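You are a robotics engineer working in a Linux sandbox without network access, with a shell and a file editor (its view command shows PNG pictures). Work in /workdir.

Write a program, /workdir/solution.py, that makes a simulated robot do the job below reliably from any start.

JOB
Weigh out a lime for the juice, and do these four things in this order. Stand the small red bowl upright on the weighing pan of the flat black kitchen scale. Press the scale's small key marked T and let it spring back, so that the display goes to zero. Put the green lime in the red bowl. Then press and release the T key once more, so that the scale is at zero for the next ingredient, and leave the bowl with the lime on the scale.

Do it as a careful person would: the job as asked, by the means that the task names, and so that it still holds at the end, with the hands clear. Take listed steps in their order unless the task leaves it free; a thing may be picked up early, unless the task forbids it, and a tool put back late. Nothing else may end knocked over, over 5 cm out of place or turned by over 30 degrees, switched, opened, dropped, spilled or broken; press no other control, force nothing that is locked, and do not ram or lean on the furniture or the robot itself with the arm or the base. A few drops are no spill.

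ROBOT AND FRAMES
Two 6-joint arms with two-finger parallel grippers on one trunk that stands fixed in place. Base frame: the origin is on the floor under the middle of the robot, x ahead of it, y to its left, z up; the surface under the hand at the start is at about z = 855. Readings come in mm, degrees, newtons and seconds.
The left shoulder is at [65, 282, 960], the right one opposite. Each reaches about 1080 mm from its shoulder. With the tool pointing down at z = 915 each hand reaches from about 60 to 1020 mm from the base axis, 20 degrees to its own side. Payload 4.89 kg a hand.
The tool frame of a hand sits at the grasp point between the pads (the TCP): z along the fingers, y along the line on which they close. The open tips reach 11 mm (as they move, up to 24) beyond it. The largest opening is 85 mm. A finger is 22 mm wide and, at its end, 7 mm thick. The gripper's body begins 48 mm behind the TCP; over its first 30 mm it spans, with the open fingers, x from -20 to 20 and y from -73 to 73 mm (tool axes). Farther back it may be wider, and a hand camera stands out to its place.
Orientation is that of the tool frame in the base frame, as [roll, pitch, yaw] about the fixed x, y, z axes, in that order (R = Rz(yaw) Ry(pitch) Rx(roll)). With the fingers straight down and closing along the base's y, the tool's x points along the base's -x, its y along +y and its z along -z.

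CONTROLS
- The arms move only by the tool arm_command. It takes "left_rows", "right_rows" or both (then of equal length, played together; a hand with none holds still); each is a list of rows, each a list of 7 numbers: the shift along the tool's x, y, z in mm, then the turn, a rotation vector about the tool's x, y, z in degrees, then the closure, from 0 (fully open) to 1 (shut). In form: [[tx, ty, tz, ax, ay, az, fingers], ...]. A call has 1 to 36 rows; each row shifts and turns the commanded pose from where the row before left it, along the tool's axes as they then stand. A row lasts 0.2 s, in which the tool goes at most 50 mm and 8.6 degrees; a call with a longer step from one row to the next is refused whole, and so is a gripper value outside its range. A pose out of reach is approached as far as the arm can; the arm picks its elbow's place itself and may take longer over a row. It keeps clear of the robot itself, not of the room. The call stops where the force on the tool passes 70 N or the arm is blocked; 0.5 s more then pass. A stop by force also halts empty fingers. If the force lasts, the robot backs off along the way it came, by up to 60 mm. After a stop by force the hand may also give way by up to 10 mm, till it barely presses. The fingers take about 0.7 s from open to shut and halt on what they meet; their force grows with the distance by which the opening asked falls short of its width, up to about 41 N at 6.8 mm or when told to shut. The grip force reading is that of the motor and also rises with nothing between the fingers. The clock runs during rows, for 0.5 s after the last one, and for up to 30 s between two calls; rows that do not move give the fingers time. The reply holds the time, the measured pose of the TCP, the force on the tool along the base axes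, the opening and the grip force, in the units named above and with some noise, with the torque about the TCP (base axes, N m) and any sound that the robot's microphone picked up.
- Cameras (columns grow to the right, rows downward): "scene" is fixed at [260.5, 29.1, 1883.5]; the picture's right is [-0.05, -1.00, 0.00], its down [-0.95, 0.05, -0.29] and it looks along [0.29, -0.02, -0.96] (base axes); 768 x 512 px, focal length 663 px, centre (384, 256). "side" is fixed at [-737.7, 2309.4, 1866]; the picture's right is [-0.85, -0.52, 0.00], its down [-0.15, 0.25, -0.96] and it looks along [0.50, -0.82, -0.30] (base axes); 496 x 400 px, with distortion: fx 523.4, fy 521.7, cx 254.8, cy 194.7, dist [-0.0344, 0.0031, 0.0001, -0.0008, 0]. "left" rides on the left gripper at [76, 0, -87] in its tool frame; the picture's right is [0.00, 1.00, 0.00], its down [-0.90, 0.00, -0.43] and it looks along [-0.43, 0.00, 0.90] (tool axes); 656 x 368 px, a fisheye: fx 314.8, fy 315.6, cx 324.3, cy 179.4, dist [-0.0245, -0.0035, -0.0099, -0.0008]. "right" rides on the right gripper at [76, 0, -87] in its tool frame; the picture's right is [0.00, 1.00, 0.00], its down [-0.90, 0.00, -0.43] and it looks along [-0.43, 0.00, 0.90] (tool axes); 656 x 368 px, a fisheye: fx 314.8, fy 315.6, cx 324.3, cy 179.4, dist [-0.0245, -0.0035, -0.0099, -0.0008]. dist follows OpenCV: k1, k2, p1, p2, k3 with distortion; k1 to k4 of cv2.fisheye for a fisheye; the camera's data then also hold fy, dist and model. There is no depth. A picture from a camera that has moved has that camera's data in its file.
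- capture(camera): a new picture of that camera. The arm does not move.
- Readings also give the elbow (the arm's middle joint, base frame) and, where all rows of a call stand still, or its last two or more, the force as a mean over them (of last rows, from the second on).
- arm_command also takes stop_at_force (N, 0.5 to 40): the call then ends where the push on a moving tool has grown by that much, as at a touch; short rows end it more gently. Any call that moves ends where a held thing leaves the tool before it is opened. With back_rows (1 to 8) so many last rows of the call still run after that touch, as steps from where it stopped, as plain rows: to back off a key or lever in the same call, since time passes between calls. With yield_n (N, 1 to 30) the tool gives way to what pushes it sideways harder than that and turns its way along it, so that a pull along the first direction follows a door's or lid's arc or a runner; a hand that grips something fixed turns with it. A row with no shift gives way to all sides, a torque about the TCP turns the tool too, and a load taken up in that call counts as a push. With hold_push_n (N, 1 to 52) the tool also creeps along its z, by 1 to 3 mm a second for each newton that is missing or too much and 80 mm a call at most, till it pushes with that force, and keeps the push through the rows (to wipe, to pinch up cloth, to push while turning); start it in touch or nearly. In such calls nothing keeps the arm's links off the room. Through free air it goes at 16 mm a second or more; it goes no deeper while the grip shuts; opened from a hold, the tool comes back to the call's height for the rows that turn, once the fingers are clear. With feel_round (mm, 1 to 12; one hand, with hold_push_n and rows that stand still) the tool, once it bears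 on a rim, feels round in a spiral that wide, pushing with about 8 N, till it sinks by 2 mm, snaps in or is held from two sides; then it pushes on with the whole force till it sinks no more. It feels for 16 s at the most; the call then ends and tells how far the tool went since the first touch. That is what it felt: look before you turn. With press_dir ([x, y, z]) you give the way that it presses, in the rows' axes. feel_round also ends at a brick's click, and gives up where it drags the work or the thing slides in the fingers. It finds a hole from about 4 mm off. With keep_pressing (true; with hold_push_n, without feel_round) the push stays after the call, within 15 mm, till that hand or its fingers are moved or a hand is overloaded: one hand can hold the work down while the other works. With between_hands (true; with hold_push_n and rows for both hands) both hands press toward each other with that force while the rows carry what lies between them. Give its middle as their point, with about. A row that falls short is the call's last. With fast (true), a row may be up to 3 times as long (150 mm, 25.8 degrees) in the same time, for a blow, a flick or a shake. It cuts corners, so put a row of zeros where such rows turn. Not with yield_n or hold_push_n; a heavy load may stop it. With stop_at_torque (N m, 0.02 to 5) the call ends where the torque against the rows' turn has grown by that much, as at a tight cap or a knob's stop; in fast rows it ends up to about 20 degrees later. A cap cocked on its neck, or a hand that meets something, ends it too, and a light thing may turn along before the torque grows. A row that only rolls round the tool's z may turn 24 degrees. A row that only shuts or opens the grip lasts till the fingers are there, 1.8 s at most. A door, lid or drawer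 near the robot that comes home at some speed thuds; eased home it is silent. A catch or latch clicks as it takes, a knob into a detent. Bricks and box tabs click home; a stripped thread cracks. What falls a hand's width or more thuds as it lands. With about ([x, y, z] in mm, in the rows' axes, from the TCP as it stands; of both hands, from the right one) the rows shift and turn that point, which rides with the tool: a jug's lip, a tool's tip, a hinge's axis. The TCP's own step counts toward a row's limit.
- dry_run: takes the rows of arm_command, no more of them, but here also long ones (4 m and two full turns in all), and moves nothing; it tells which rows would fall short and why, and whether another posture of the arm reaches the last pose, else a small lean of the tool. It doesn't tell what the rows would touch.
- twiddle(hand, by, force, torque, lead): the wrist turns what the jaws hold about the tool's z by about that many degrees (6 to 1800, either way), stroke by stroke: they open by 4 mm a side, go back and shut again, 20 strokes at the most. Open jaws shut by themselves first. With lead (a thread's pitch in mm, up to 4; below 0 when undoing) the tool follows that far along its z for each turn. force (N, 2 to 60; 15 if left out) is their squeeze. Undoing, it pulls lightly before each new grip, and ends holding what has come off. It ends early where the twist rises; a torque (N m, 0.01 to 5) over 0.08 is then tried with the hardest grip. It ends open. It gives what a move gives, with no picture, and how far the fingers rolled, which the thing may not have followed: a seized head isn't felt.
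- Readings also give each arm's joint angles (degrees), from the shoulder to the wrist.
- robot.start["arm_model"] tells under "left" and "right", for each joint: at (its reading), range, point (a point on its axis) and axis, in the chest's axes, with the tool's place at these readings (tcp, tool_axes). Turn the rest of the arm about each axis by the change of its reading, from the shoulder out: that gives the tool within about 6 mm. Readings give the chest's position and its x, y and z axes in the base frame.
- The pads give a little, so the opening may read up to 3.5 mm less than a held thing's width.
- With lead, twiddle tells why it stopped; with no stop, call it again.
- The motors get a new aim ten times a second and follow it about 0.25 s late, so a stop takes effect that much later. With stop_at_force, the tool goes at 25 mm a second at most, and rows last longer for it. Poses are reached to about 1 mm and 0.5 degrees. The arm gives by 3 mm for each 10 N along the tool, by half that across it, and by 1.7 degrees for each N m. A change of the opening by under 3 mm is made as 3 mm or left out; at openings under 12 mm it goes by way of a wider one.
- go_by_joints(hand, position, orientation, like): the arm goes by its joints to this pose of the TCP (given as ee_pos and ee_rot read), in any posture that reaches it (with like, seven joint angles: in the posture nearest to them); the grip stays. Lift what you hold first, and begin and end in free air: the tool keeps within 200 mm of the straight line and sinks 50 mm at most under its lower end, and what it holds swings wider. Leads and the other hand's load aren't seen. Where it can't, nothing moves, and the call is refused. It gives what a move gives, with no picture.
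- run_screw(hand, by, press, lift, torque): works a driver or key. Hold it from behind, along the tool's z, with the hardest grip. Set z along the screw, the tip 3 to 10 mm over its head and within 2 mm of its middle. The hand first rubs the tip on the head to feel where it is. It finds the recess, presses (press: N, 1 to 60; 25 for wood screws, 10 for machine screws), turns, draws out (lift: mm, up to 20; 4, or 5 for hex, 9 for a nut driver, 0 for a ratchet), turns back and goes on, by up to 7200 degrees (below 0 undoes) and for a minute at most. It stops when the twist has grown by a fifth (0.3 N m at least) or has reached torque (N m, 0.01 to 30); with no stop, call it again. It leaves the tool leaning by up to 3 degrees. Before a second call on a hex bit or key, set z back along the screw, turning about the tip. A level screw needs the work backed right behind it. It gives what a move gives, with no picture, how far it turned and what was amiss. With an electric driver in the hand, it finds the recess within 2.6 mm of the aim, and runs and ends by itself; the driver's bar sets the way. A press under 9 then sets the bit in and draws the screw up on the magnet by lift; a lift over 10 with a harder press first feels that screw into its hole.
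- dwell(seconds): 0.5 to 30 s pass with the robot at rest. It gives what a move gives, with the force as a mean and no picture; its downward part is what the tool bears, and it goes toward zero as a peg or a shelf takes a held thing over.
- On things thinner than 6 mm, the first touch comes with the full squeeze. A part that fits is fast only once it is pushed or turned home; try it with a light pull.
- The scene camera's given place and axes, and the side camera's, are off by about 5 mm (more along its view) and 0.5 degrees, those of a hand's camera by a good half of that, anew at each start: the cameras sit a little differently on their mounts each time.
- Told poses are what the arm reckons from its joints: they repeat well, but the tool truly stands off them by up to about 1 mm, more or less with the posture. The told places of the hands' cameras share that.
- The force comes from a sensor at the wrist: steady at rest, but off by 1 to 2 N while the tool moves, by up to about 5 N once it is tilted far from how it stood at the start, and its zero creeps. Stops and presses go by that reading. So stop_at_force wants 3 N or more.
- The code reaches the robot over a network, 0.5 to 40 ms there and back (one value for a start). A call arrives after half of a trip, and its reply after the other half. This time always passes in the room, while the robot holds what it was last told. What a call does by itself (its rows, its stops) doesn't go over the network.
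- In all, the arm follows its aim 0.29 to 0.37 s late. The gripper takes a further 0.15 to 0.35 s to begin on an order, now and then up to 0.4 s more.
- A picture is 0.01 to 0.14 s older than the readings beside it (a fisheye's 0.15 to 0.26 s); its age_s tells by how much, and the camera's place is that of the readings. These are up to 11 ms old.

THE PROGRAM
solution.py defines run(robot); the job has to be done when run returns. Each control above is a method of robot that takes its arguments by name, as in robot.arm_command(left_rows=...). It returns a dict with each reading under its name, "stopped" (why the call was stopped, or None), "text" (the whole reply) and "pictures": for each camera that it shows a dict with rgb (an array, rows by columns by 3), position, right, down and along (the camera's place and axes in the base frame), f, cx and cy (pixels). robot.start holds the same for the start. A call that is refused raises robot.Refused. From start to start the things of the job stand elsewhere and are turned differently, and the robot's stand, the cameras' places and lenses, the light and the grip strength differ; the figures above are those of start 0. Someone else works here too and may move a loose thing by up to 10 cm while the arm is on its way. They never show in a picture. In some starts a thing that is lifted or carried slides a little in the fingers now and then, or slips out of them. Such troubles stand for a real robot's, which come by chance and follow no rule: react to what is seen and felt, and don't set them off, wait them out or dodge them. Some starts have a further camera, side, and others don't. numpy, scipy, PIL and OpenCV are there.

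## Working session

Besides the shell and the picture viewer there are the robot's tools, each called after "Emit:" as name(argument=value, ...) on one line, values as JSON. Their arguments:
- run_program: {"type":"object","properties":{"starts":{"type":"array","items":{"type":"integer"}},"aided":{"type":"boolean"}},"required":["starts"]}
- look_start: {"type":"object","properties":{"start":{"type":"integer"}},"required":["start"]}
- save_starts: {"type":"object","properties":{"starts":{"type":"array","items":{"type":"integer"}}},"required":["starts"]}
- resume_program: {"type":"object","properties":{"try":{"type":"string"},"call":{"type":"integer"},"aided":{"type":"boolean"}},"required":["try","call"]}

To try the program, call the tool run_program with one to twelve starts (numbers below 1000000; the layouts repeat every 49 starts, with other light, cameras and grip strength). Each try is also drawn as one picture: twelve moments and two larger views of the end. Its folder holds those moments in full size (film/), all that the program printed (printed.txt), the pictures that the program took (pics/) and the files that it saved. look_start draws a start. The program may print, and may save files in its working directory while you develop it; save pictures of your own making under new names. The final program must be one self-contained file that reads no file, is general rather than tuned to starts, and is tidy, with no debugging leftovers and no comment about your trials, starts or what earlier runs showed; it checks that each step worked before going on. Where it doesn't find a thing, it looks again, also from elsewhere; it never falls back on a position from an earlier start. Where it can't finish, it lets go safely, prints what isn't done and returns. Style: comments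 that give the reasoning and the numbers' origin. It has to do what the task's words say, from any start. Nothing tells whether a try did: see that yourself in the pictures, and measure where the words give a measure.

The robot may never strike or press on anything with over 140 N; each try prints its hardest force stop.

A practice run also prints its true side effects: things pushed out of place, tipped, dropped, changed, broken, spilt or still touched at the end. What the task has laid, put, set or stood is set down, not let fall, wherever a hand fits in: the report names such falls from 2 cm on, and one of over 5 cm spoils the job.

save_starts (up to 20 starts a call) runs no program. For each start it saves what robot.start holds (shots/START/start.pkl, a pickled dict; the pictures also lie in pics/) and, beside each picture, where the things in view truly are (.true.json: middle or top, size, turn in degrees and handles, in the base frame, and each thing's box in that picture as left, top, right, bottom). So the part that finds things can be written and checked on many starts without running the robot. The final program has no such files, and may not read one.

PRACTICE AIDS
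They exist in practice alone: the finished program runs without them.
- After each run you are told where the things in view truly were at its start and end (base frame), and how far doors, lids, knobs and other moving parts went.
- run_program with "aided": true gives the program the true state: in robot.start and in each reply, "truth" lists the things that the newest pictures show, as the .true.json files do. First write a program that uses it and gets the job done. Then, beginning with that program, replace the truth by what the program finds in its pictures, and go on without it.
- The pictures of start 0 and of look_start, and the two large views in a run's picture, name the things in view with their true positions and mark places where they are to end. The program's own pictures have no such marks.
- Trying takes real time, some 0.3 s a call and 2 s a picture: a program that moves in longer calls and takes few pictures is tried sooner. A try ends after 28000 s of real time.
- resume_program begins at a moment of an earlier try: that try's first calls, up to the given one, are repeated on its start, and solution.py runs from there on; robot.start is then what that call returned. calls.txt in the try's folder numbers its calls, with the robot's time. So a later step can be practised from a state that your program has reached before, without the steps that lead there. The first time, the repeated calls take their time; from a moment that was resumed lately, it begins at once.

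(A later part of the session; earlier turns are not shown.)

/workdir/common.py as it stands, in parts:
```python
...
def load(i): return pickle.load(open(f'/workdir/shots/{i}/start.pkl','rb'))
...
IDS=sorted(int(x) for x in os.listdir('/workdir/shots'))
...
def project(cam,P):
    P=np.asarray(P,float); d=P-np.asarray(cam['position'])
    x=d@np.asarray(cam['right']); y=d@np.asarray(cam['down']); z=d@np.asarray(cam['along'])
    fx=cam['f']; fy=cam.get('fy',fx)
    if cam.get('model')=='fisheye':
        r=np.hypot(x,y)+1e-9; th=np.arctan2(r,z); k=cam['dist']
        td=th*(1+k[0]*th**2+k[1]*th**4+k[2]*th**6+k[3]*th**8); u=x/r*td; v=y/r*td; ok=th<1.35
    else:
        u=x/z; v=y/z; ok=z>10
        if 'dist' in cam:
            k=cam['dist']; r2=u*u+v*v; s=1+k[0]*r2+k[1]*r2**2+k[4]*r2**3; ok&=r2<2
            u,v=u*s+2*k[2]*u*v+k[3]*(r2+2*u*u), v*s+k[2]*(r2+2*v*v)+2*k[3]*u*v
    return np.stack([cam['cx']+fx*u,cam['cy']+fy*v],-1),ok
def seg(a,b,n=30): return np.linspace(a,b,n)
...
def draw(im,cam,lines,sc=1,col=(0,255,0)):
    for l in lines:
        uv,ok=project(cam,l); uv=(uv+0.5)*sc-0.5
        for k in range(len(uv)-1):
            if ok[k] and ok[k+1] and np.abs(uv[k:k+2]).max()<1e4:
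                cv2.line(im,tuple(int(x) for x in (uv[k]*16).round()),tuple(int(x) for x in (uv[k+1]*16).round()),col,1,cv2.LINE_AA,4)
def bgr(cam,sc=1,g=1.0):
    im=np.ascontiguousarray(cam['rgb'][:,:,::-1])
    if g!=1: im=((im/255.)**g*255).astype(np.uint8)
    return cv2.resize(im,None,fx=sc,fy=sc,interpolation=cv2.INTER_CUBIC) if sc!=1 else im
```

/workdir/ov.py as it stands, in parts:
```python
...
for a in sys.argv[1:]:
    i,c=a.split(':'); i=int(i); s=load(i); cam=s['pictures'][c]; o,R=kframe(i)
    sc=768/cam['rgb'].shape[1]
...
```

View /workdir/v/a.png

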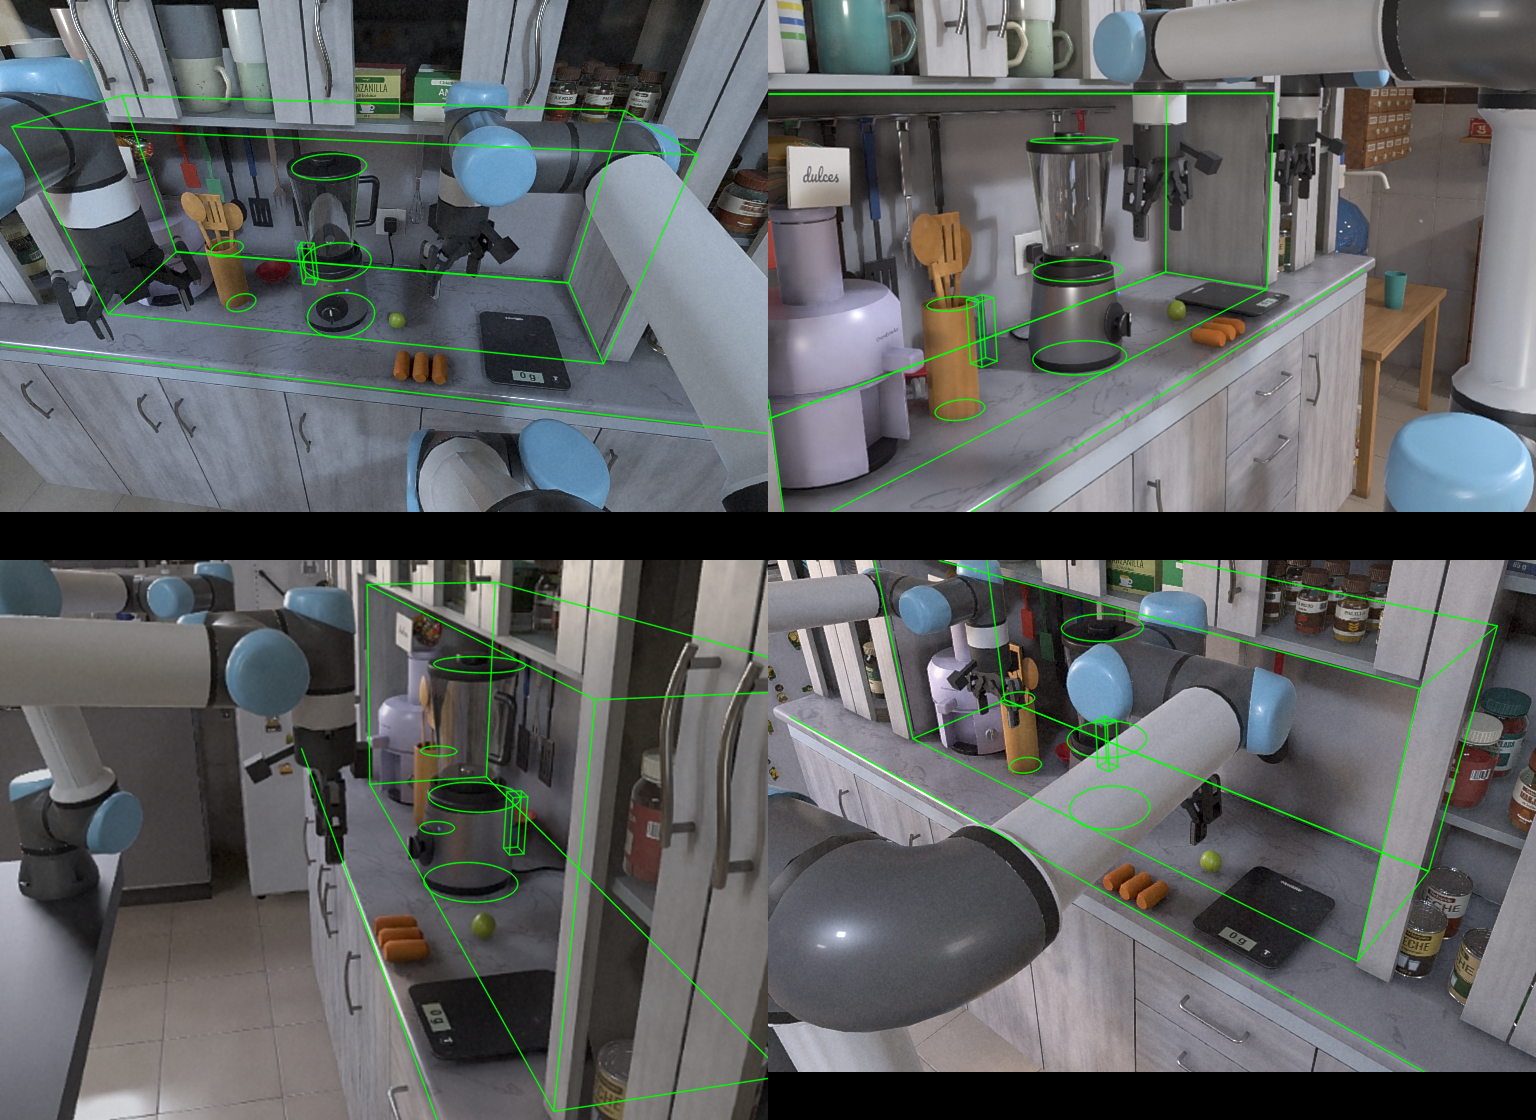

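```bash
cd /workdir
cat > ov2.py <<'E'
from common import *
from scipy.spatial.transform import Rotation as Rot
import sys
# find the pictures with the biggest view of a gripper from the side (tool y) and from tool x
rows=[]
for i in IDS:
    s=load(i)
    for c in ('scene','side'):
        if c not in s['pictures']: continue
        cam=s['pictures'][c]
        for h in ('left','right'):
            p=np.array(s[h+'_ee_pos'])+[0,0,70]; uv,ok=project(cam,p); d=p-cam['position']; n=np.linalg.norm(d)
            if ok and 60<uv[0]<cam['rgb'].shape[1]-60 and 60<uv[1]<cam['rgb'].shape[0]-60: rows.append((cam['f']/n,i,c,h,d/n))
a=sorted(rows,key=lambda r:-r[0]*abs(r[4][1])**6)[:4]+sorted(rows,key=lambda r:-r[0]*abs(r[4][0])**4)[:2]
ims=[]
for k,i,c,h,d in a:
    s=load(i); cam=s['pictures'][c]; p=np.array(s[h+'_ee_pos']); R=Rot.from_euler('xyz',s[h+'_ee_rot'],degrees=True).as_matrix()
    sc=round(1.9/k,1); im=bgr(cam,sc,0.5)
    L=[]
    if abs(d[1])>abs(d[0]):
        for x in range(-60,121,20): L.append(seg([x,0,-180],[x,0,20]))
        for z in range(-180,21,20): L.append(seg([-60,0,z],[120,0,z]))
    else:
        for x in range(-80,81,20): L.append(seg([0,x,-180],[0,x,20]))
        for z in range(-180,21,20): L.append(seg([0,-80,z],[0,80,z]))
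    o=im.copy(); draw(o,cam,[l@R.T+p for l in L],sc); im=cv2.addWeighted(im,0.7,o,0.3,0)
    uv=(project(cam,p+R@[25,0,-80])[0]*sc).astype(int); im=cv2.copyMakeBorder(im,250,250,250,250,0)[uv[1]:uv[1]+500,uv[0]:uv[0]+500].copy()
    cv2.putText(im,f'{i} {c} {h} {d.round(2)}',(5,20),0,0.5,(0,255,255),1); ims.append(im)
cv2.imwrite('v/a.png',np.vstack([np.hstack(ims[k:k+3]) for k in range(0,len(ims),3)]))
for i in (0,5,24,39,42):
    m=load(i)['arm_model']
    for h in ('left','right'):
        P=np.array(m[h]['point']); A=np.array(m[h]['axis']); n=A[1]; pr=lambda v:np.linalg.norm(v-n*(v@n))
        print(i,h,m[h]['at'],P[0],((P-P[0])@n).round(1),pr(P[1]-P[0]).round(1),pr(P[3]-P[1]).round(1),pr(P[4]-P[3]).round(1),abs((P[6]-P[5])@A[5]).round(1),abs((m[h]['tcp']-P[5])@A[6]).round(1))
E
python3 ov2.py
```

```text
0 left [-2.08, 3.21, 0.0, 83.48, 86.76, 89.96, -2.07] [ 60. 420.   0.] [   0. -138. -138.   -7.   -7. -134. -134.] 0.0 425.0 392.0 100.0 242.0
0 right [7.58, -2.13, 0.0, 89.9, 87.7, 89.93, 7.48] [  60. -420.    0.] [  0.  138.  138.    7.    7.  134.  134.2] 0.0 425.0 392.0 100.0 242.1
5 left [6.38, 2.27, 0.0, 85.05, 87.35, 89.97, 6.38] [ 60. 420.   0.] [   0.  -137.9 -137.9   -7.    -7.1 -134.1 -134. ] 0.0 425.0 392.1 100.0 242.1
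5 right [-3.28, 7.7, 0.0, 84.87, 92.55, 89.98, -3.26] [  60. -420.    0.] [  0.  138.  138.    7.    7.  133.9 134. ] 0.0 425.0 392.0 100.0 242.1
24 left [-40.68, -37.3, 0.0, 112.65, 75.43, 90.04, -40.73] [ 60. 420.   0.] [   0.  -138.1 -138.1   -7.    -7.  -134.  -133.9] 0.0 425.1 392.0 100.0 242.0
24 right [43.89, 11.4, 0.0, 72.16, 83.56, 89.95, 43.82] [  60. -420.    0.] [  0.  138.  138.    7.    7.  134.  134.1] 0.0 425.0 392.0 100.0 242.1
39 left [34.71, 14.35, 0.0, 70.54, 84.87, 90.02, 34.72] [ 60. 420.   0.] [   0. -138. -138.   -7.   -7. -134. -134.] 0.0 425.0 392.1 100.0 242.1
39 right [-41.56, -37.34, 0.0, 111.23, 73.88, 90.0, -41.55] [  60. -420.    0.] [  0. 138. 138.   7.   7. 134. 134.] 0.1 424.9 392.0 100.0 242.1
42 left [-44.78, -19.03, 0.0, 108.54, 89.55, 89.95, -44.8] [ 60. 420.   0.] [   0. -138. -138.   -7.   -7. -134. -134.] 0.0 425.0 392.0 100.0 242.0
42 right [-1.91, -10.82, 0.0, 106.81, 95.94, 89.93, -1.87] [  60. -420.    0.] [  0.  138.  138.    7.    7.  134.  134.2] 0.0 425.0 391.9 99.9 242.1
```

View /workdir/v/a.png

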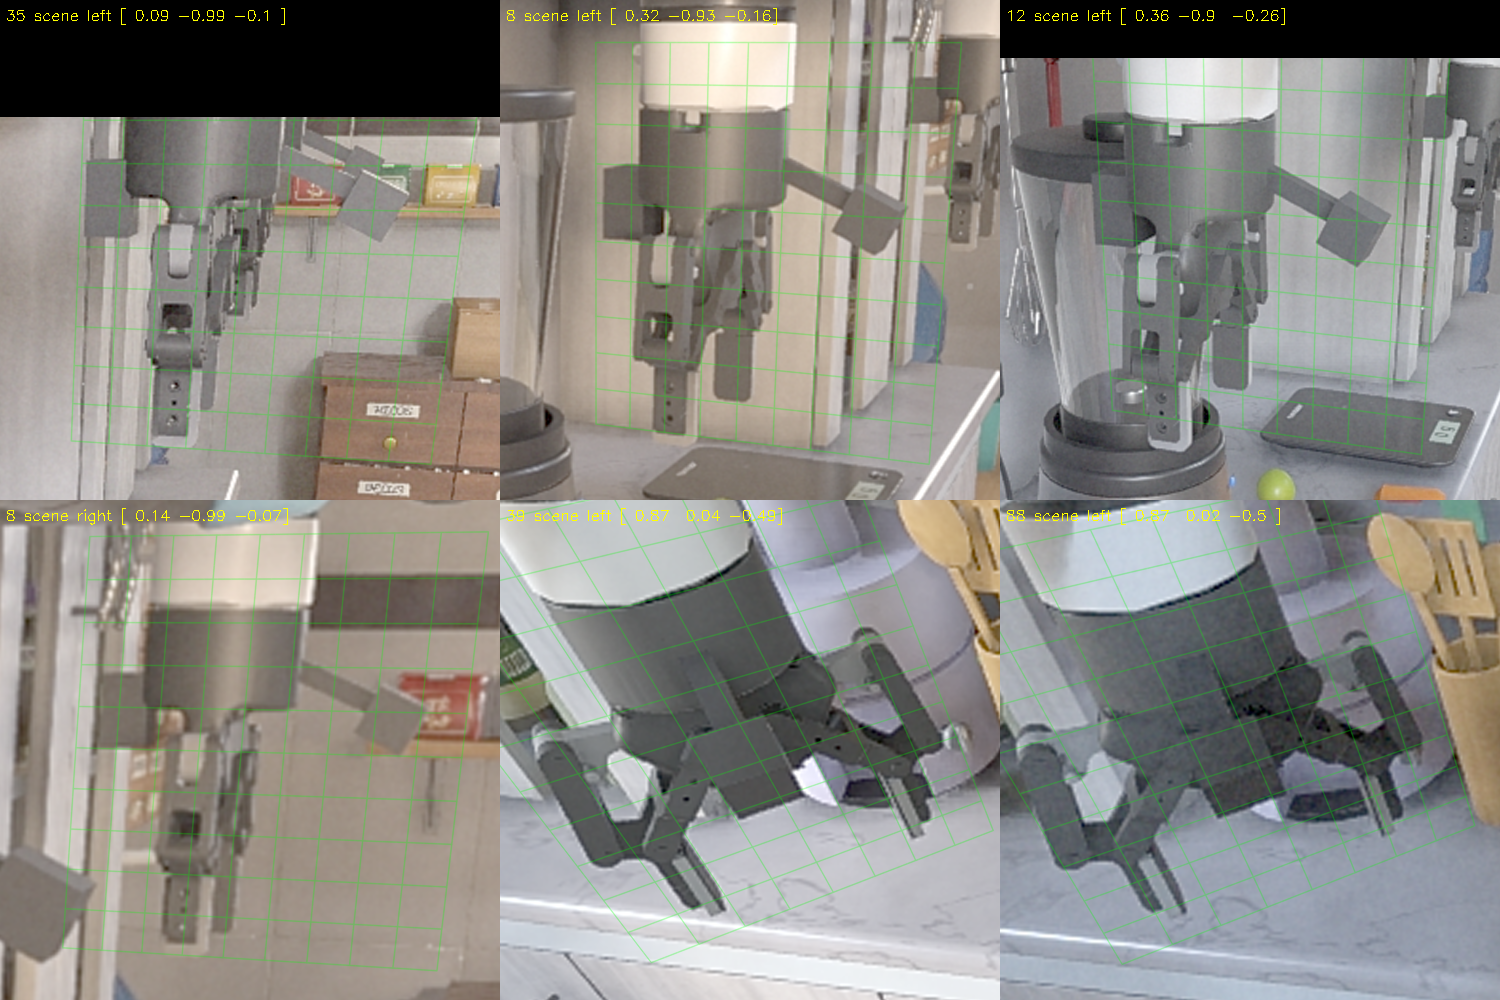

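```bash
cd /workdir
mkdir -p src; cat > src/a_geo.py <<'E'
import math

import cv2
import numpy as np
from scipy import ndimage
from scipy.optimize import least_squares, minimize
from scipy.spatial.transform import Rotation

COUNTER_Z = 855.0
UP = np.array([0.0, 0.0, 1.0])


# ---------------------------------------------------------------------------
# Poses. A pose is a 4 x 4 matrix; most helpers also take stacks of them.
# ---------------------------------------------------------------------------

def unit(v):
    v = np.asarray(v, float)
    return v / (np.linalg.norm(v, axis=-1, keepdims=True) + 1e-12)


def make_pose(rot, pos):
    rot, pos = np.asarray(rot, float), np.asarray(pos, float)
    pose = np.zeros(np.broadcast_shapes(rot.shape[:-2], pos.shape[:-1]) + (4, 4))
    pose[..., :3, :3], pose[..., :3, 3], pose[..., 3, 3] = rot, pos, 1.0
    return pose


def turn(axis, degrees):
    vector = np.radians(np.asarray(degrees, float))[..., None] * unit(axis)
    flat = Rotation.from_rotvec(vector.reshape(-1, 3)).as_matrix()
    return flat.reshape(vector.shape[:-1] + (3, 3))


def flat_pose(x, y, yaw, z=0.0):
    return make_pose(turn(UP, yaw), np.stack(np.broadcast_arrays(x, y, z), -1))


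def apply(pose, points):
    return np.asarray(points, float) @ np.swapaxes(pose[..., :3, :3], -1, -2) + (
        pose[..., None, :3, 3] if pose.ndim > 2 else pose[:3, 3])


def shifted(pose, vector):
    return make_pose(pose[..., :3, :3], pose[..., :3, 3] + vector)


def tool_rotation(heading, lean, roll):
    """Fingers down, leaning by `lean` toward `heading`, rolled about their own axis.

    With no roll the hand camera is on the side that faces away from the heading.
    """
    return turn(UP, heading) @ turn([0, 1, 0], 180.0 - np.asarray(lean, float)) @ turn(UP, roll)


def between(a, b, step_mm, step_deg):
    """Poses along the straight way from a (left out) to b."""
    vector = Rotation.from_matrix(a[:3, :3].T @ b[:3, :3]).as_rotvec()
    shift = b[:3, 3] - a[:3, 3]
    count = max(1, math.ceil(max(np.linalg.norm(shift) / step_mm,
                                 math.degrees(np.linalg.norm(vector)) / step_deg)))
    part = np.arange(1, count + 1)[:, None] / count
    return make_pose(a[:3, :3] @ Rotation.from_rotvec(part * vector).as_matrix(),
                     a[:3, 3] + part * shift)


def pose_gap(a, b):
    """How far the hand's outermost parts (some 200 mm from the TCP) travel from a to b."""
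    cosine = ((a[..., :3, :3] * b[..., :3, :3]).sum((-1, -2)) - 1) / 2
    return (np.linalg.norm(a[..., :3, 3] - b[..., :3, 3], axis=-1)
            + 200.0 * np.arccos(np.clip(cosine, -1, 1)))


# ---------------------------------------------------------------------------
# The robot's shape, as balls (x, y, z, radius)
# ---------------------------------------------------------------------------

def tip_reach(width):
    """How far the finger tips stand beyond the TCP: 11 mm open, 24 mm shut.

    Each finger swings on a link of 57 mm that stands out by 40 degrees when open.
    """
    sine = math.sin(math.radians(40)) - (85.0 - width) / 114.0
    return 11.0 + 57.0 * (math.sqrt(1 - sine ** 2) - math.cos(math.radians(40)))


def finger_balls(width):
    """Both fingers with their linkage, in the tool frame; the first 16 balls are the pads."""
    tip, half = tip_reach(width), width / 2
    swing = math.radians(40) - math.asin(math.sin(math.radians(40)) - (85.0 - width) / 114.0)
    knuckle = np.array([30.6 + 31.7 * math.cos(swing - 0.12), -83.5 + 31.7 * math.sin(swing - 0.12)])
    outer, inner, root = np.array([half + 25, tip - 51]), np.array([half + 8, tip - 44]), np.array([13, -77])
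    pads = [(x, side * (half + 3.5), tip - z, 4.0)
            for z in (3.5, 12, 21, 30) for x in (-7.5, 7.5) for side in (-1, 1)]
    links = []
    for side in (-1, 1):
        for y, z in np.linspace(knuckle, outer, 4):
            links += [(x, side * y, z, 9.0) for x in (-6, 6)]
        for y, z in np.linspace(root, inner, 3)[1:]:
            links += [(x, side * y, z, 9.0) for x in (-12, 12)]
        links += [(0, side * (half + 9), tip - 34, 9.0), (0, side * 36, -84, 16.0)]
    return np.array(pads + links)


# Wrist flange, gripper housing, the block on its back, and the camera on its bracket.
HOUSING_BALLS = np.array(
    [(0, 0, z, 42.0) for z in (-200, -175, -150, -125)]
    + [(x, y, -103, 18.0) for x in (-17, 17) for y in (-17, 17)]
    + [(0, y, -80, 18.0) for y in (-15, 15)]
    + [(-45, y, z, 14.0) for y in (-20, 0, 20) for z in (-103, -87)]
    + [(48, 0, -115, 9.0), (62, 0, -109, 9.0), (83, 0, -100, 23.0)], float)


class ArmShape:
    """Closed-form posture of one arm (elbow up, wrist as at the start) for tool poses."""

    def __init__(self, model, chest):
        points, axes = np.array(model["point"]), np.array(model["axis"])

        def across(v):
            return np.linalg.norm(v - axes[1] * (v @ axes[1]))

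        self.base = points[0] + chest
        self.sense = np.sign(axes[0][2])
        self.offsets = (points - points[0]) @ axes[1]
        self.upper, self.fore = across(points[3] - points[1]), across(points[4] - points[3])
        self.wrist = abs((points[6] - points[5]) @ axes[5])
        self.tool = abs((model["tcp"] - points[5]) @ axes[6])
        self.limits = np.delete(np.array(model["range"]), 2, 0)
        # Stay off the stretched elbow and the flat wrist, where the joints would race.
        self.limits[2, 0], self.limits[4] = 14.0, (16.0, 164.0)

    def posture(self, poses):
        """Joint angles, the degrees left to the nearest limit, and the links' balls."""
        z = poses[..., :3, 2]
        wrist3 = poses[..., :3, 3] - self.tool * z
        reach = wrist3 - self.base
        ratio = self.offsets[5] / np.hypot(reach[..., 0], reach[..., 1])
        heading = np.arctan2(reach[..., 1], reach[..., 0]) - np.arcsin(np.clip(ratio, -1, 1))
        ahead = np.stack([np.cos(heading), np.sin(heading), 0 * heading], -1)
        side = np.cross(UP, ahead)
        link = unit(np.cross(z, side))
        wrist2 = wrist3 - self.wrist * link
        out, high = ((wrist2 - self.base) * ahead).sum(-1), wrist2[..., 2] - self.base[2]
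        cosine = (out ** 2 + high ** 2 - self.upper ** 2 - self.fore ** 2) / (2 * self.upper * self.fore)
        bend = np.arccos(np.clip(cosine, -1, 1))
        lift = np.arctan2(out, high) - np.arctan2(self.fore * np.sin(bend),
                                                  self.upper + self.fore * np.cos(bend))
        slope = np.arctan2(-link[..., 2], (link * ahead).sum(-1))
        back = -poses[..., :3, 0]
        roll = np.arctan2((np.cross(link, back) * z).sum(-1), (link * back).sum(-1))
        joints = np.degrees(np.stack(
            [self.sense * heading, lift, bend, lift + bend - slope,
             np.arccos(np.clip(self.sense * (z * side).sum(-1), -1, 1)), self.sense * roll], -1))
        slack = np.minimum(joints - self.limits[:, 0], self.limits[:, 1] - joints).min(-1)
        slack = np.minimum(slack, 100 * (0.7 - np.abs(ratio)))
        slack = slack - 100 * np.maximum(cosine - 1, 0)

        elbow = self.base + self.upper * (np.sin(lift)[..., None] * ahead + np.cos(lift)[..., None] * UP)
        inner, outer = self.offsets[1] * side, self.offsets[3] * side
        wrist1 = wrist2 - self.offsets[5] * side + outer
        tubes = [(self.base + inner, elbow + inner, 64, 6), (elbow + inner / 2, elbow + outer, 64, 2),
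                 (elbow + outer, wrist1, 50, 10), (wrist1 - 0.2 * inner, wrist2, 45, 5),
                 (wrist2 - 28 * link, wrist3, 45, 5), (wrist3 - 28 * z, wrist3 + 15 * z, 45, 2)]
        centres = np.stack([a + (b - a) * part for a, b, _, count in tubes
                            for part in np.linspace(0, 1, count)], -2)
        radii = np.concatenate([[radius] * count for _, _, radius, count in tubes])
        return joints, slack, centres, radii


# ---------------------------------------------------------------------------
# Obstacles: signed distance of points from simple solids
# ---------------------------------------------------------------------------

class Box:
    def __init__(self, pose, low, high):
        self.pose = pose
        self.middle, self.half = np.add(high, low) / 2, np.subtract(high, low) / 2

    def distance(self, points):
        over = np.abs((points - self.pose[:3, 3]) @ self.pose[:3, :3] - self.middle) - self.half
        x, y, z = over[..., 0], over[..., 1], over[..., 2]
        outside = np.sqrt(np.maximum(x, 0) ** 2 + np.maximum(y, 0) ** 2 + np.maximum(z, 0) ** 2)
        return outside + np.minimum(np.maximum(np.maximum(x, y), z), 0)


class Post:
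    """An upright cylinder; heights count from the counter."""

    def __init__(self, xy, radius, low, high):
        self.xy, self.radius = np.array(xy[:2], float), radius
        self.middle, self.half = COUNTER_Z + (low + high) / 2, (high - low) / 2

    def distance(self, points):
        out = np.hypot(points[..., 0] - self.xy[0], points[..., 1] - self.xy[1]) - self.radius
        over = np.abs(points[..., 2] - self.middle) - self.half
        return np.hypot(np.maximum(out, 0), np.maximum(over, 0)) + np.minimum(np.maximum(out, over), 0)


class Balls:
    def __init__(self, centres, radii):
        self.centres, self.radii = np.asarray(centres, float), np.asarray(radii, float)

    def distance(self, points):
        square = ((points ** 2).sum(-1)[..., None] + (self.centres ** 2).sum(-1)
                  - 2 * points @ self.centres.T)
        return (np.sqrt(np.maximum(square, 0)) - self.radii).min(-1)
E
cat > t_ik.py <<'E'
exec(open('src/a_geo.py').read())
from common import load,IDS
for i in (0,24,39,42):
    s=load(i)
    for h in ('left','right'):
        A=ArmShape(s['arm_model'][h],np.array(s['chest position']))
        P=make_pose(Rotation.from_euler('xyz',s[h+'_ee_rot'],degrees=True).as_matrix(),s[h+'_ee_pos'])
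        j,sl,c,r=A.posture(P); print(j.round(1),s[h+'_joint angles'],sl.round(1),c.shape,c[7].round(),s[h+'_elbow'])
print(tool_rotation(0,0,0).round(2),tool_rotation(0,30,0).round(2),[round(tip_reach(w),1) for w in (85,55,39,20,0)])
E
python3 t_ik.py
```

```text
[-2.1  3.2 83.6 86.9 90.  -2.1] [-2.1, 3.2, 0.0, 83.5, 86.8, 90.0, -2.1] 44.8 (30, 3) [  84.  414. 1385.] [83.9, 414.1, 1383.8]
[ 7.6 -2.2 90.  87.7 89.9  7.5] [7.6, -2.1, 0.0, 89.9, 87.7, 89.9, 7.5] 42.9 (30, 3) [  43. -415. 1385.] [43.0, -415.1, 1385.1]
[-40.6 -37.3 112.7  75.4  90.1 -40.7] [-40.7, -37.3, 0.0, 112.6, 75.4, 90.0, -40.7] 18.3 (30, 3) [-131.  247. 1298.] [-131.1, 246.8, 1298.1]
[43.9 11.4 72.1 83.6 90.  43.8] [43.9, 11.4, 0.0, 72.2, 83.6, 90.0, 43.8] 47.3 (30, 3) [ 116. -357. 1377.] [116.0, -357.1, 1376.9]
[34.7 14.4 70.5 84.9 90.  34.7] [34.7, 14.4, 0.0, 70.5, 84.9, 90.0, 34.7] 48.1 (30, 3) [ 143.  354. 1372.] [142.9, 353.9, 1371.9]
[-41.5 -37.3 111.2  73.9  90.  -41.5] [-41.6, -37.3, 0.0, 111.2, 73.9, 90.0, -41.6] 17.8 (30, 3) [-128. -244. 1298.] [-128.0, -244.0, 1298.1]
[-44.8 -19.1 108.6  89.6  89.9 -44.8] [-44.8, -19.0, 0.0, 108.5, 89.6, 90.0, -44.8] 34.5 (30, 3) [ -34.  317. 1362.] [-32.9, 317.1, 1362.0]
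[ -1.9 -10.9 106.8  96.   89.9  -1.8] [-1.9, -10.8, 0.0, 106.8, 95.9, 89.9, -1.9] 38.9 (30, 3) [ -20. -410. 1377.] [-20.0, -410.0, 1377.1]
[[-1.  0.  0.]
 [ 0.  1.  0.]
 [-0.  0. -1.]] [[-0.87  0.    0.5 ]
 [ 0.    1.    0.  ]
 [-0.5   0.   -0.87]] [11.0, 20.1, 22.7, 24.2, 24.0]
```

```bash
cd /workdir; cat > src/b_motion.py <<'E'


# ---------------------------------------------------------------------------
# One hand: what it reads, where it may go, and how it is driven
# ---------------------------------------------------------------------------

class GiveUp(Exception):
    """The job can't be carried on; the text says why."""


class Hand:
    def __init__(self, robot, side):
        self.robot, self.side = robot, side
        self.shape = ArmShape(robot.start["arm_model"][side], np.array(robot.start["chest position"]))
        self.load = np.zeros((0, 4))
        self.read(robot.start)
        self.closure = float(np.clip(1 - self.width / 85, 0, 1))

    def read(self, reply):
        angles = reply[self.side + "_ee_rot"]
        self.pose = make_pose(Rotation.from_euler("xyz", angles, degrees=True).as_matrix(),
                              reply[self.side + "_ee_pos"])
        self.width = float(reply[self.side + "_grip_width"])
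        self.force = np.array(reply[self.side + "_ft_force"], float)
        self.stopped = reply.get("stopped")

    def balls(self, poses, width=None):
        """Joint slack, and the balls of pads, hand, load and arm (in this order)."""
        width = self.width if width is None else width
        local = np.vstack([finger_balls(np.clip(width, 0, 85)), HOUSING_BALLS, self.load])
        _, slack, centres, radii = self.shape.posture(poses)
        return (slack, np.concatenate([apply(poses, local[:, :3]), centres], -2),
                np.concatenate([local[:, 3], radii]))

    def clearance(self, poses, solids, width=None):
        """The least gap in mm to the solids for each pose; far below zero if out of reach."""
        slack, centres, radii = self.balls(poses, width)
        gap = np.min([(solid.distance(centres) - radii).min(-1) for solid in solids], 0)
        return np.where(slack > 0, gap, np.minimum(gap, -50 + slack))

    def send(self, rows, **options):
        reply = self.robot.arm_command(**{self.side + "_rows": rows}, **options)
        self.read(reply)
        return reply

    def rows_along(self, poses):
        rows, last = [], self.pose
        for pose in poses:
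            step = np.linalg.inv(last) @ pose
            vector = Rotation.from_matrix(step[:3, :3]).as_rotvec(degrees=True)
            rows.append([*map(float, step[:3, 3]), *map(float, vector), self.closure])
            last = pose
        return rows

    def set_opening(self, width, rest_rows=1):
        self.closure = float(np.clip(1 - width / 85, 0, 1))
        self.send([[0, 0, 0, 0, 0, 0, self.closure]] * (1 + rest_rows))

    def follow(self, way, solids, top_step=45.0):
        """Runs through the poses of `way`, slower where it is tight. False if it was stopped."""
        corners = [self.pose, *way]
        dense = np.concatenate([self.pose[None]] + [between(a, b, 2.0, 0.5)
                                                    for a, b in zip(corners, corners[1:])])
        shift = np.linalg.norm(np.diff(dense[:, :3, 3], axis=0), axis=1)
        angle = np.degrees((pose_gap(dense[:-1], dense[1:]) - shift) / 200.0)
        joints = np.abs(np.diff(self.shape.posture(dense)[0], axis=0)).max(1)
        # One measure of length for shift, turn and joint travel: 6 mm count as 1 degree.
        length = np.maximum.reduce([shift, 6.0 * angle, 4.0 * joints]) + 1e-6
        # The motors lag and so cut corners; a row as long as the free gap keeps that harmless.
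        speed = np.clip(1.5 * self.clearance(dense, solids), 12.0, top_step)
        speed[[0, -1]] = 5.0
        for order in (range(len(length)), range(len(length) - 1, -1, -1)):
            for k in order:
                slower = min(speed[k], speed[k + 1])
                speed[k:k + 2] = np.minimum(speed[k:k + 2], math.sqrt(slower ** 2 + 24.0 * length[k]))
        clock = np.concatenate([[0], np.cumsum(2 * length / (speed[1:] + speed[:-1]))])
        ticks = np.linspace(0, clock[-1], max(2, math.ceil(clock[-1])) + 1)[1:]
        poses = dense[np.round(np.interp(ticks, clock, np.arange(len(dense)))).astype(int)]
        for part in np.array_split(poses, math.ceil(len(poses) / 36)):
            self.send(self.rows_along(part))
            if self.stopped or pose_gap(self.pose, part[-1]) > 12:
                return False
        return True

    def find_way(self, goal, solids, margin=20.0, start=None):
        """A free way to the goal: straight if it can be, else two random trees that meet."""
        start = self.pose if start is None else start
        ends = np.stack([start, goal])
        end_gaps = self.clearance(ends, solids)
        if end_gaps[1] < 0:
            return None

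        def free(a, b):
            poses = between(a, b, 10.0, 3.0)
            # Near an end that lies in a tight spot, the margin can only grow little by little.
            needed = np.min([gap - 1.5 + 0.08 * pose_gap(poses, end) for end, gap in zip(ends, end_gaps)], 0)
            joints = self.shape.posture(np.concatenate([a[None], poses]))[0]
            return (np.all(np.abs(np.diff(joints, axis=0)) < 30)
                    and np.all(self.clearance(poses, solids) > np.minimum(needed, margin)))

        if free(start, goal):
            return [goal]
        random = np.random.default_rng(0)
        trees = [([start], [None]), ([goal], [None])]
        straight = between(start, goal, 20.0, 5.0)
        for attempt in range(1500):
            spread = random.uniform(0.2, 1.0 + attempt / 500)
            near = straight[random.integers(len(straight))]
            aim = make_pose(Rotation.from_rotvec(random.normal(0, 0.35 * spread, 3)).as_matrix() @ near[:3, :3],
                            near[:3, 3] + random.normal(0, 130 * spread, 3))
            nodes, parents = trees[attempt % 2]
            parent = int(np.argmin(pose_gap(np.array(nodes), aim)))
            aim = between(nodes[parent], aim, 90.0, 25.0)[0]
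            if not free(nodes[parent], aim):
                continue
            nodes.append(aim)
            parents.append(parent)
            other = trees[1 - attempt % 2][0]
            meeting = int(np.argmin(pose_gap(np.array(other), aim)))
            if free(aim, other[meeting]):
                break
        else:
            return None
        halves = []
        for which, (nodes, parents) in enumerate(trees):
            index = len(nodes) - 1 if which == attempt % 2 else meeting
            halves.append([])
            while index is not None:
                halves[-1].append(nodes[index])
                index = parents[index]
        way = halves[0][::-1] + halves[1]
        # Drop the detours: from each corner go on to the last pose that is in plain view.
        for _ in range(2):
            dense = [way[0]] + [pose for a, b in zip(way, way[1:]) for pose in between(a, b, 40.0, 12.0)]
            way, index = [dense[0]], 0
            while index < len(dense) - 1:
                index = next((k for k in range(len(dense) - 1, index + 1, -1)
                              if free(dense[index], dense[k])), index + 1)
                way.append(dense[index])
            way.reverse()
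        return way[1:]
E
cat > src/x_explore.py <<'E'

import pickle
def true_world(robot):
    T={}
    tr=robot.start['truth']
    tr=tr['things'] if isinstance(tr,dict) else tr
    for t in tr: T.setdefault(t['name'],t)
    p=T['kitchen scale pan']; K=flat_pose(p['top'][0],p['top'][1],p['yaw']+90)
    k=lambda x,y: apply(K,[x,y,0])
    S=[Box(K,[-155,-1500,0],[600,1600,855]),Box(K,[270,-1500,0],[600,1600,2500]),Box(K,[-25,-1500,1325],[600,1600,2500]),Box(K,[-62,-1500,1370],[600,1600,2500]),
       Box(K,[-25,-1500,0],[600,-170,2500]),Box(K,[-62,-1500,1200],[600,-240,2500]),Box(K,[-25,1040,0],[600,1600,2500]),
       Post(k(67,445),86,0,184),Post(k(67,445),76,0,420),Post(k(-22,428),25,45,105),Post(k(100,352),25,200,370),Post(k(74,720),37,0,170),Post(k(74,720),55,170,315),
       Post(k(192,565),24,0,120),Post(k(81,897),115,0,430),Box(K,[-140,160,0],[-65,280,890]),Box(K,[-128,-85,0],[92,85,876]),Post(T['lime']['centre'],21,0,42),
       Post((-100,0),60,-100,800),Box(np.eye(4),[-200,-550,0],[170,550,800])]
    return T,K,S
def run(robot):
    T,K,S=true_world(robot)
    L,R=Hand(robot,'left'),Hand(robot,'right')
    shots=[]
    def go(h,pos,hd,lean,roll=0,snap=True):
        o=R if h is L else L
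        _,c,r=o.balls(o.pose); s=S+[Balls(c,r)]
        g=K@make_pose(tool_rotation(hd,lean,roll),pos)
        w=h.find_way(g,s)
        if w is None: print('no way',pos,h.clearance(g,s)); return
        ok=h.follow(w,s)
        print(h.side,pos,len(w),ok,h.stopped,(h.pose[:3,3]-g[:3,3]).round(2),round(float(pose_gap(h.pose,g)),2),h.force)
        if snap:
            r=robot.capture(camera=h.side); shots.append(r['pictures'][h.side])
    go(R,[-250,50,1120],0,30)
    go(L,[-250,600,1120],0,30)
    go(L,[-100,600,1050],5,40)
    go(L,[-60,607,925],10,50)
    go(L,[40,607,930],10,50)
    go(L,[-200,500,1100],0,30)
    go(R,[-60,0,1000],0,0)
    go(R,[-90,-30,920],0,0)
    go(R,[-20,150,980],0,0)
    r=R.set_opening(0); shots.append(robot.capture(camera='right')['pictures']['right'])
    r=R.send([[0,0,0,0,0,0,1]]); print(r.keys(), r['text'], r['pictures'].keys())
    pickle.dump(shots,open('shots.pkl','wb'))
E
cat src/a_geo.py src/b_motion.py src/x_explore.py > solution.py
```

```text
(no output)
```

Emit:
run_program(starts=[0], aided=true)

```text
start 0: the program ran to its end; ended at 24 s after 21 calls; force stops 0; side effects: none; picture: runs/004_start0/film.png
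truly, at the start (base frame, mm): dip bowl middle [825.0, 370.0, 871.0], turned -90.0 degrees; kitchen scale pan top [648.0, -280.0, 873.0], turned -90.0 degrees; kitchen scale tare button middle [544.0, -335.0, 874.0], slid to -0.0 (shut 0.0, open 2.0); lime middle [627.0, -156.0, 876.0], turned 177.0 degrees; blender lid middle [715.0, 165.0, 1244.0], turned -70.0 degrees; blender jar middle [723.0, 143.0, 1126.0], turned -70.0 degrees; wooden turner middle [721.0, 440.0, 1012.0], turned -90.0 degrees; wooden spoon middle [731.0, 422.0, 1000.0], turned -85.0 degrees; wooden spoon middle [708.0, 457.0, 1016.0], turned -90.0 degrees; mug middle [700.0, 251.0, 1389.0], turned -125.0 degrees; mug middle [693.0, 360.0, 1391.0], turned -115.0 degrees; blender dial middle [618.0, 148.0, 930.0], turned to 0.0 degrees (shut 0.0, open 90.0); blender base middle [715.0, 165.0, 947.0], turned -80.0 degrees; utensil holder middle [722.0, 440.0, 940.0], turned -90.0 degrees; carrot piece middle [546.0, -100.0, 870.0], turned -90.0 degrees; kitchen scale middle [630.0, -280.0, 864.0], turned -90.0 degrees
truly, at the end (base frame, mm): dip bowl middle [825.0, 370.0, 871.0], turned -90.0 degrees; kitchen scale pan top [648.0, -280.0, 873.0], turned -90.0 degrees; kitchen scale tare button middle [544.0, -335.0, 874.0], slid to -0.0 (shut 0.0, open 2.0); lime middle [627.0, -156.0, 876.0], turned 177.0 degrees; carrot piece middle [546.0, -100.0, 870.0], turned -90.0 degrees; carrot piece middle [546.0, -60.0, 870.0], turned -90.0 degrees; carrot piece middle [546.0, -20.0, 870.0], turned -90.0 degrees; kitchen scale middle [630.0, -280.0, 864.0], turned -90.0 degrees; blender dial middle [618.0, 148.0, 930.0], turned to 0.0 degrees (shut 0.0, open 90.0); blender jar middle [723.0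, 143.0, 1126.0], turned -70.0 degrees; skimmer middle [910.0, -100.0, 1136.0], turned -90.0 degrees; blender lid middle [715.0, 165.0, 1244.0], turned -70.0 degrees; blender base middle [715.0, 165.0, 947.0], turned -80.0 degrees; balloon whisk middle [910.0, -20.0, 1150.0], turned -90.0 degrees; blender base plug middle [929.0, 50.0, 1000.0], turned -90.0 degrees; wooden spoon middle [731.0, 422.0, 1000.0], turned -85.0 degrees
truly, parts that move: kitchen scale tare button slides from 0 (shut) to 2 (open) mm: -0 at the start, -0 to -0 on the way, -0 at the end; blender dial turns from 0 (shut) to 90 (open) degrees: 0 at the start, 0 to 0 on the way, 0 at the end; juicer dial turns from 0 (shut) to 60 (open) degrees: 0 at the start, 0 to 0 on the way, 0 at the end; linen drawer slides from 0 (shut) to 300 (open) mm: 0 at the start, 0 to 0 on the way, 0 at the end
right [-250, 50, 1120] 1 True None [-0.1 -0.1  0.2] 0.94 [ 0.6 -0.4 -0.9]
left [-250, 600, 1120] 1 True None [-0.1 -0.2 -0.3] 1.07 [ 0.4  0.  -1. ]
left [-100, 600, 1050] 1 True None [-0.1  0.6  0. ] 1.33 [ 0.4 -0.3 -1.1]
left [-60, 607, 925] 1 True None [ 0.3 -0.3  0.2] 1.45 [ 0.4  0.5 -0.7]
left [40, 607, 930] 1 True None [-0.3  0.9  0.4] 2.02 [ 0.4 -0.4 -0.9]
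left [-200, 500, 1100] 1 True None [ 0.8 -0.9 -0.2] 2.48 [ 0.4  1.  -1.6]
right [-60, 0, 1000] 1 True None [-0.3 -0.6 -0.7] 1.46 [-0.2 -0.2 -0.3]
right [-90, -30, 920] 1 True None [ 0.1 -0.5  0. ] 0.86 [-0.1  0.2  0.2]
right [-20, 150, 980] 1 True None [0.6 0.1 0.2] 1.13 [-0.1 -0.6 -0.3]
dict_keys(['stopped', 'text', 't', 'left_ee_pos', 'left_ee_rot', 'left_ft_force', 'left_mean force', 'left_torque', 'left_grip_width', 'left_gripper_force', 'left_joint angles', 'left_elbow', 'right_ee_pos', 'right_ee_rot', 'right_ft_force', 'right_mean force', 'right_torque', 'right_grip_width', 'right_gripper_force', 'right_joint angles', 'right_elbow', "right joints allow a turn about the tool's z of", 'chest position', 'chest axes', 'truth', 'pictures']) t: 24.2
left_ee_pos: [449.1, 219.0, 1099.8]
left_ee_rot: [180.0, 30.1, -179.7]
left_ft_force: [0.7, 0.9, -1.3]
left_mean force: [0.56, 0.81, -1.43]
left_torque: [-0.09, -0.01, -0.06]
left_grip_width: 85.1
left_gripper_force: 0.0
left_joint angles: [13.4, -22.2, 0.0, 126.0, 133.2, 96.8, 11.9]
left_elbow: [-98.1, 450.9, 1353.2]
right_ee_pos: [628.5, -130.0, 980.2]
right_ee_rot: [-180.0, 0.0, 179.9]
right_ft_force: [-0.3, -0.6, -0.1]
right_mean force: [-0.32, -0.72, -0.17]
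right_torque: [0.09, -0.04, 0.01]
right_grip_width: 0.0
right_gripper_force: 25.0
right_joint angles: [14.9, 21.4, 0.0, 88.4, 109.8, 89.9, 14.9]
right_elbow: [208.0, -373.0, 1356.1]
right joints allow a turn about the tool's z of: [160.0, -190.0]
chest position: [0.0, -0.1, 960.3]
chest axes: [[1.0, 0.0, 0.0], [0.0, 1.0, 0.0], [0.0, 0.0, 1.0]] dict_keys([])
```

```bash
cd /workdir; ls runs/004_start0 runs/004_start0/pics; cat runs/004_start0/calls.txt | head -8; python3 -c "
from common import *
S=pickle.load(open('runs/004_start0/shots.pkl','rb'))
ims=[bgr(s) for s in S]
cv2.imwrite('v/a.png',np.vstack([np.hstack([ims[a],ims[b]]) for a,b in ((0,1),(2,3),(4,5),(6,7),(8,9))]))"
```

```text
runs/004_start0:
calls.txt
film
film.png
pics
printed.txt
shots.pkl
solution.py

runs/004_start0/pics:
000_left.json
000_left.png
000_right.json
000_right.png
000_scene.json
000_scene.png
000_side.json
000_side.png
002_right.json
002_right.png
004_left.json
004_left.png
007_left.json
007_left.png
009_left.json
009_left.png
011_left.json
011_left.png
014_left.json
014_left.png
016_right.json
016_right.png
018_right.json
018_right.png
021_right.json
021_right.png
023_right.json
023_right.png
1 2.2 s arm_command
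2 2.2 s capture
3 4.9 s arm_command
4 4.9 s capture
5 7.0 s arm_command
6 7.1 s capture
7 9.4 s arm_command
8 9.4 s capture
```

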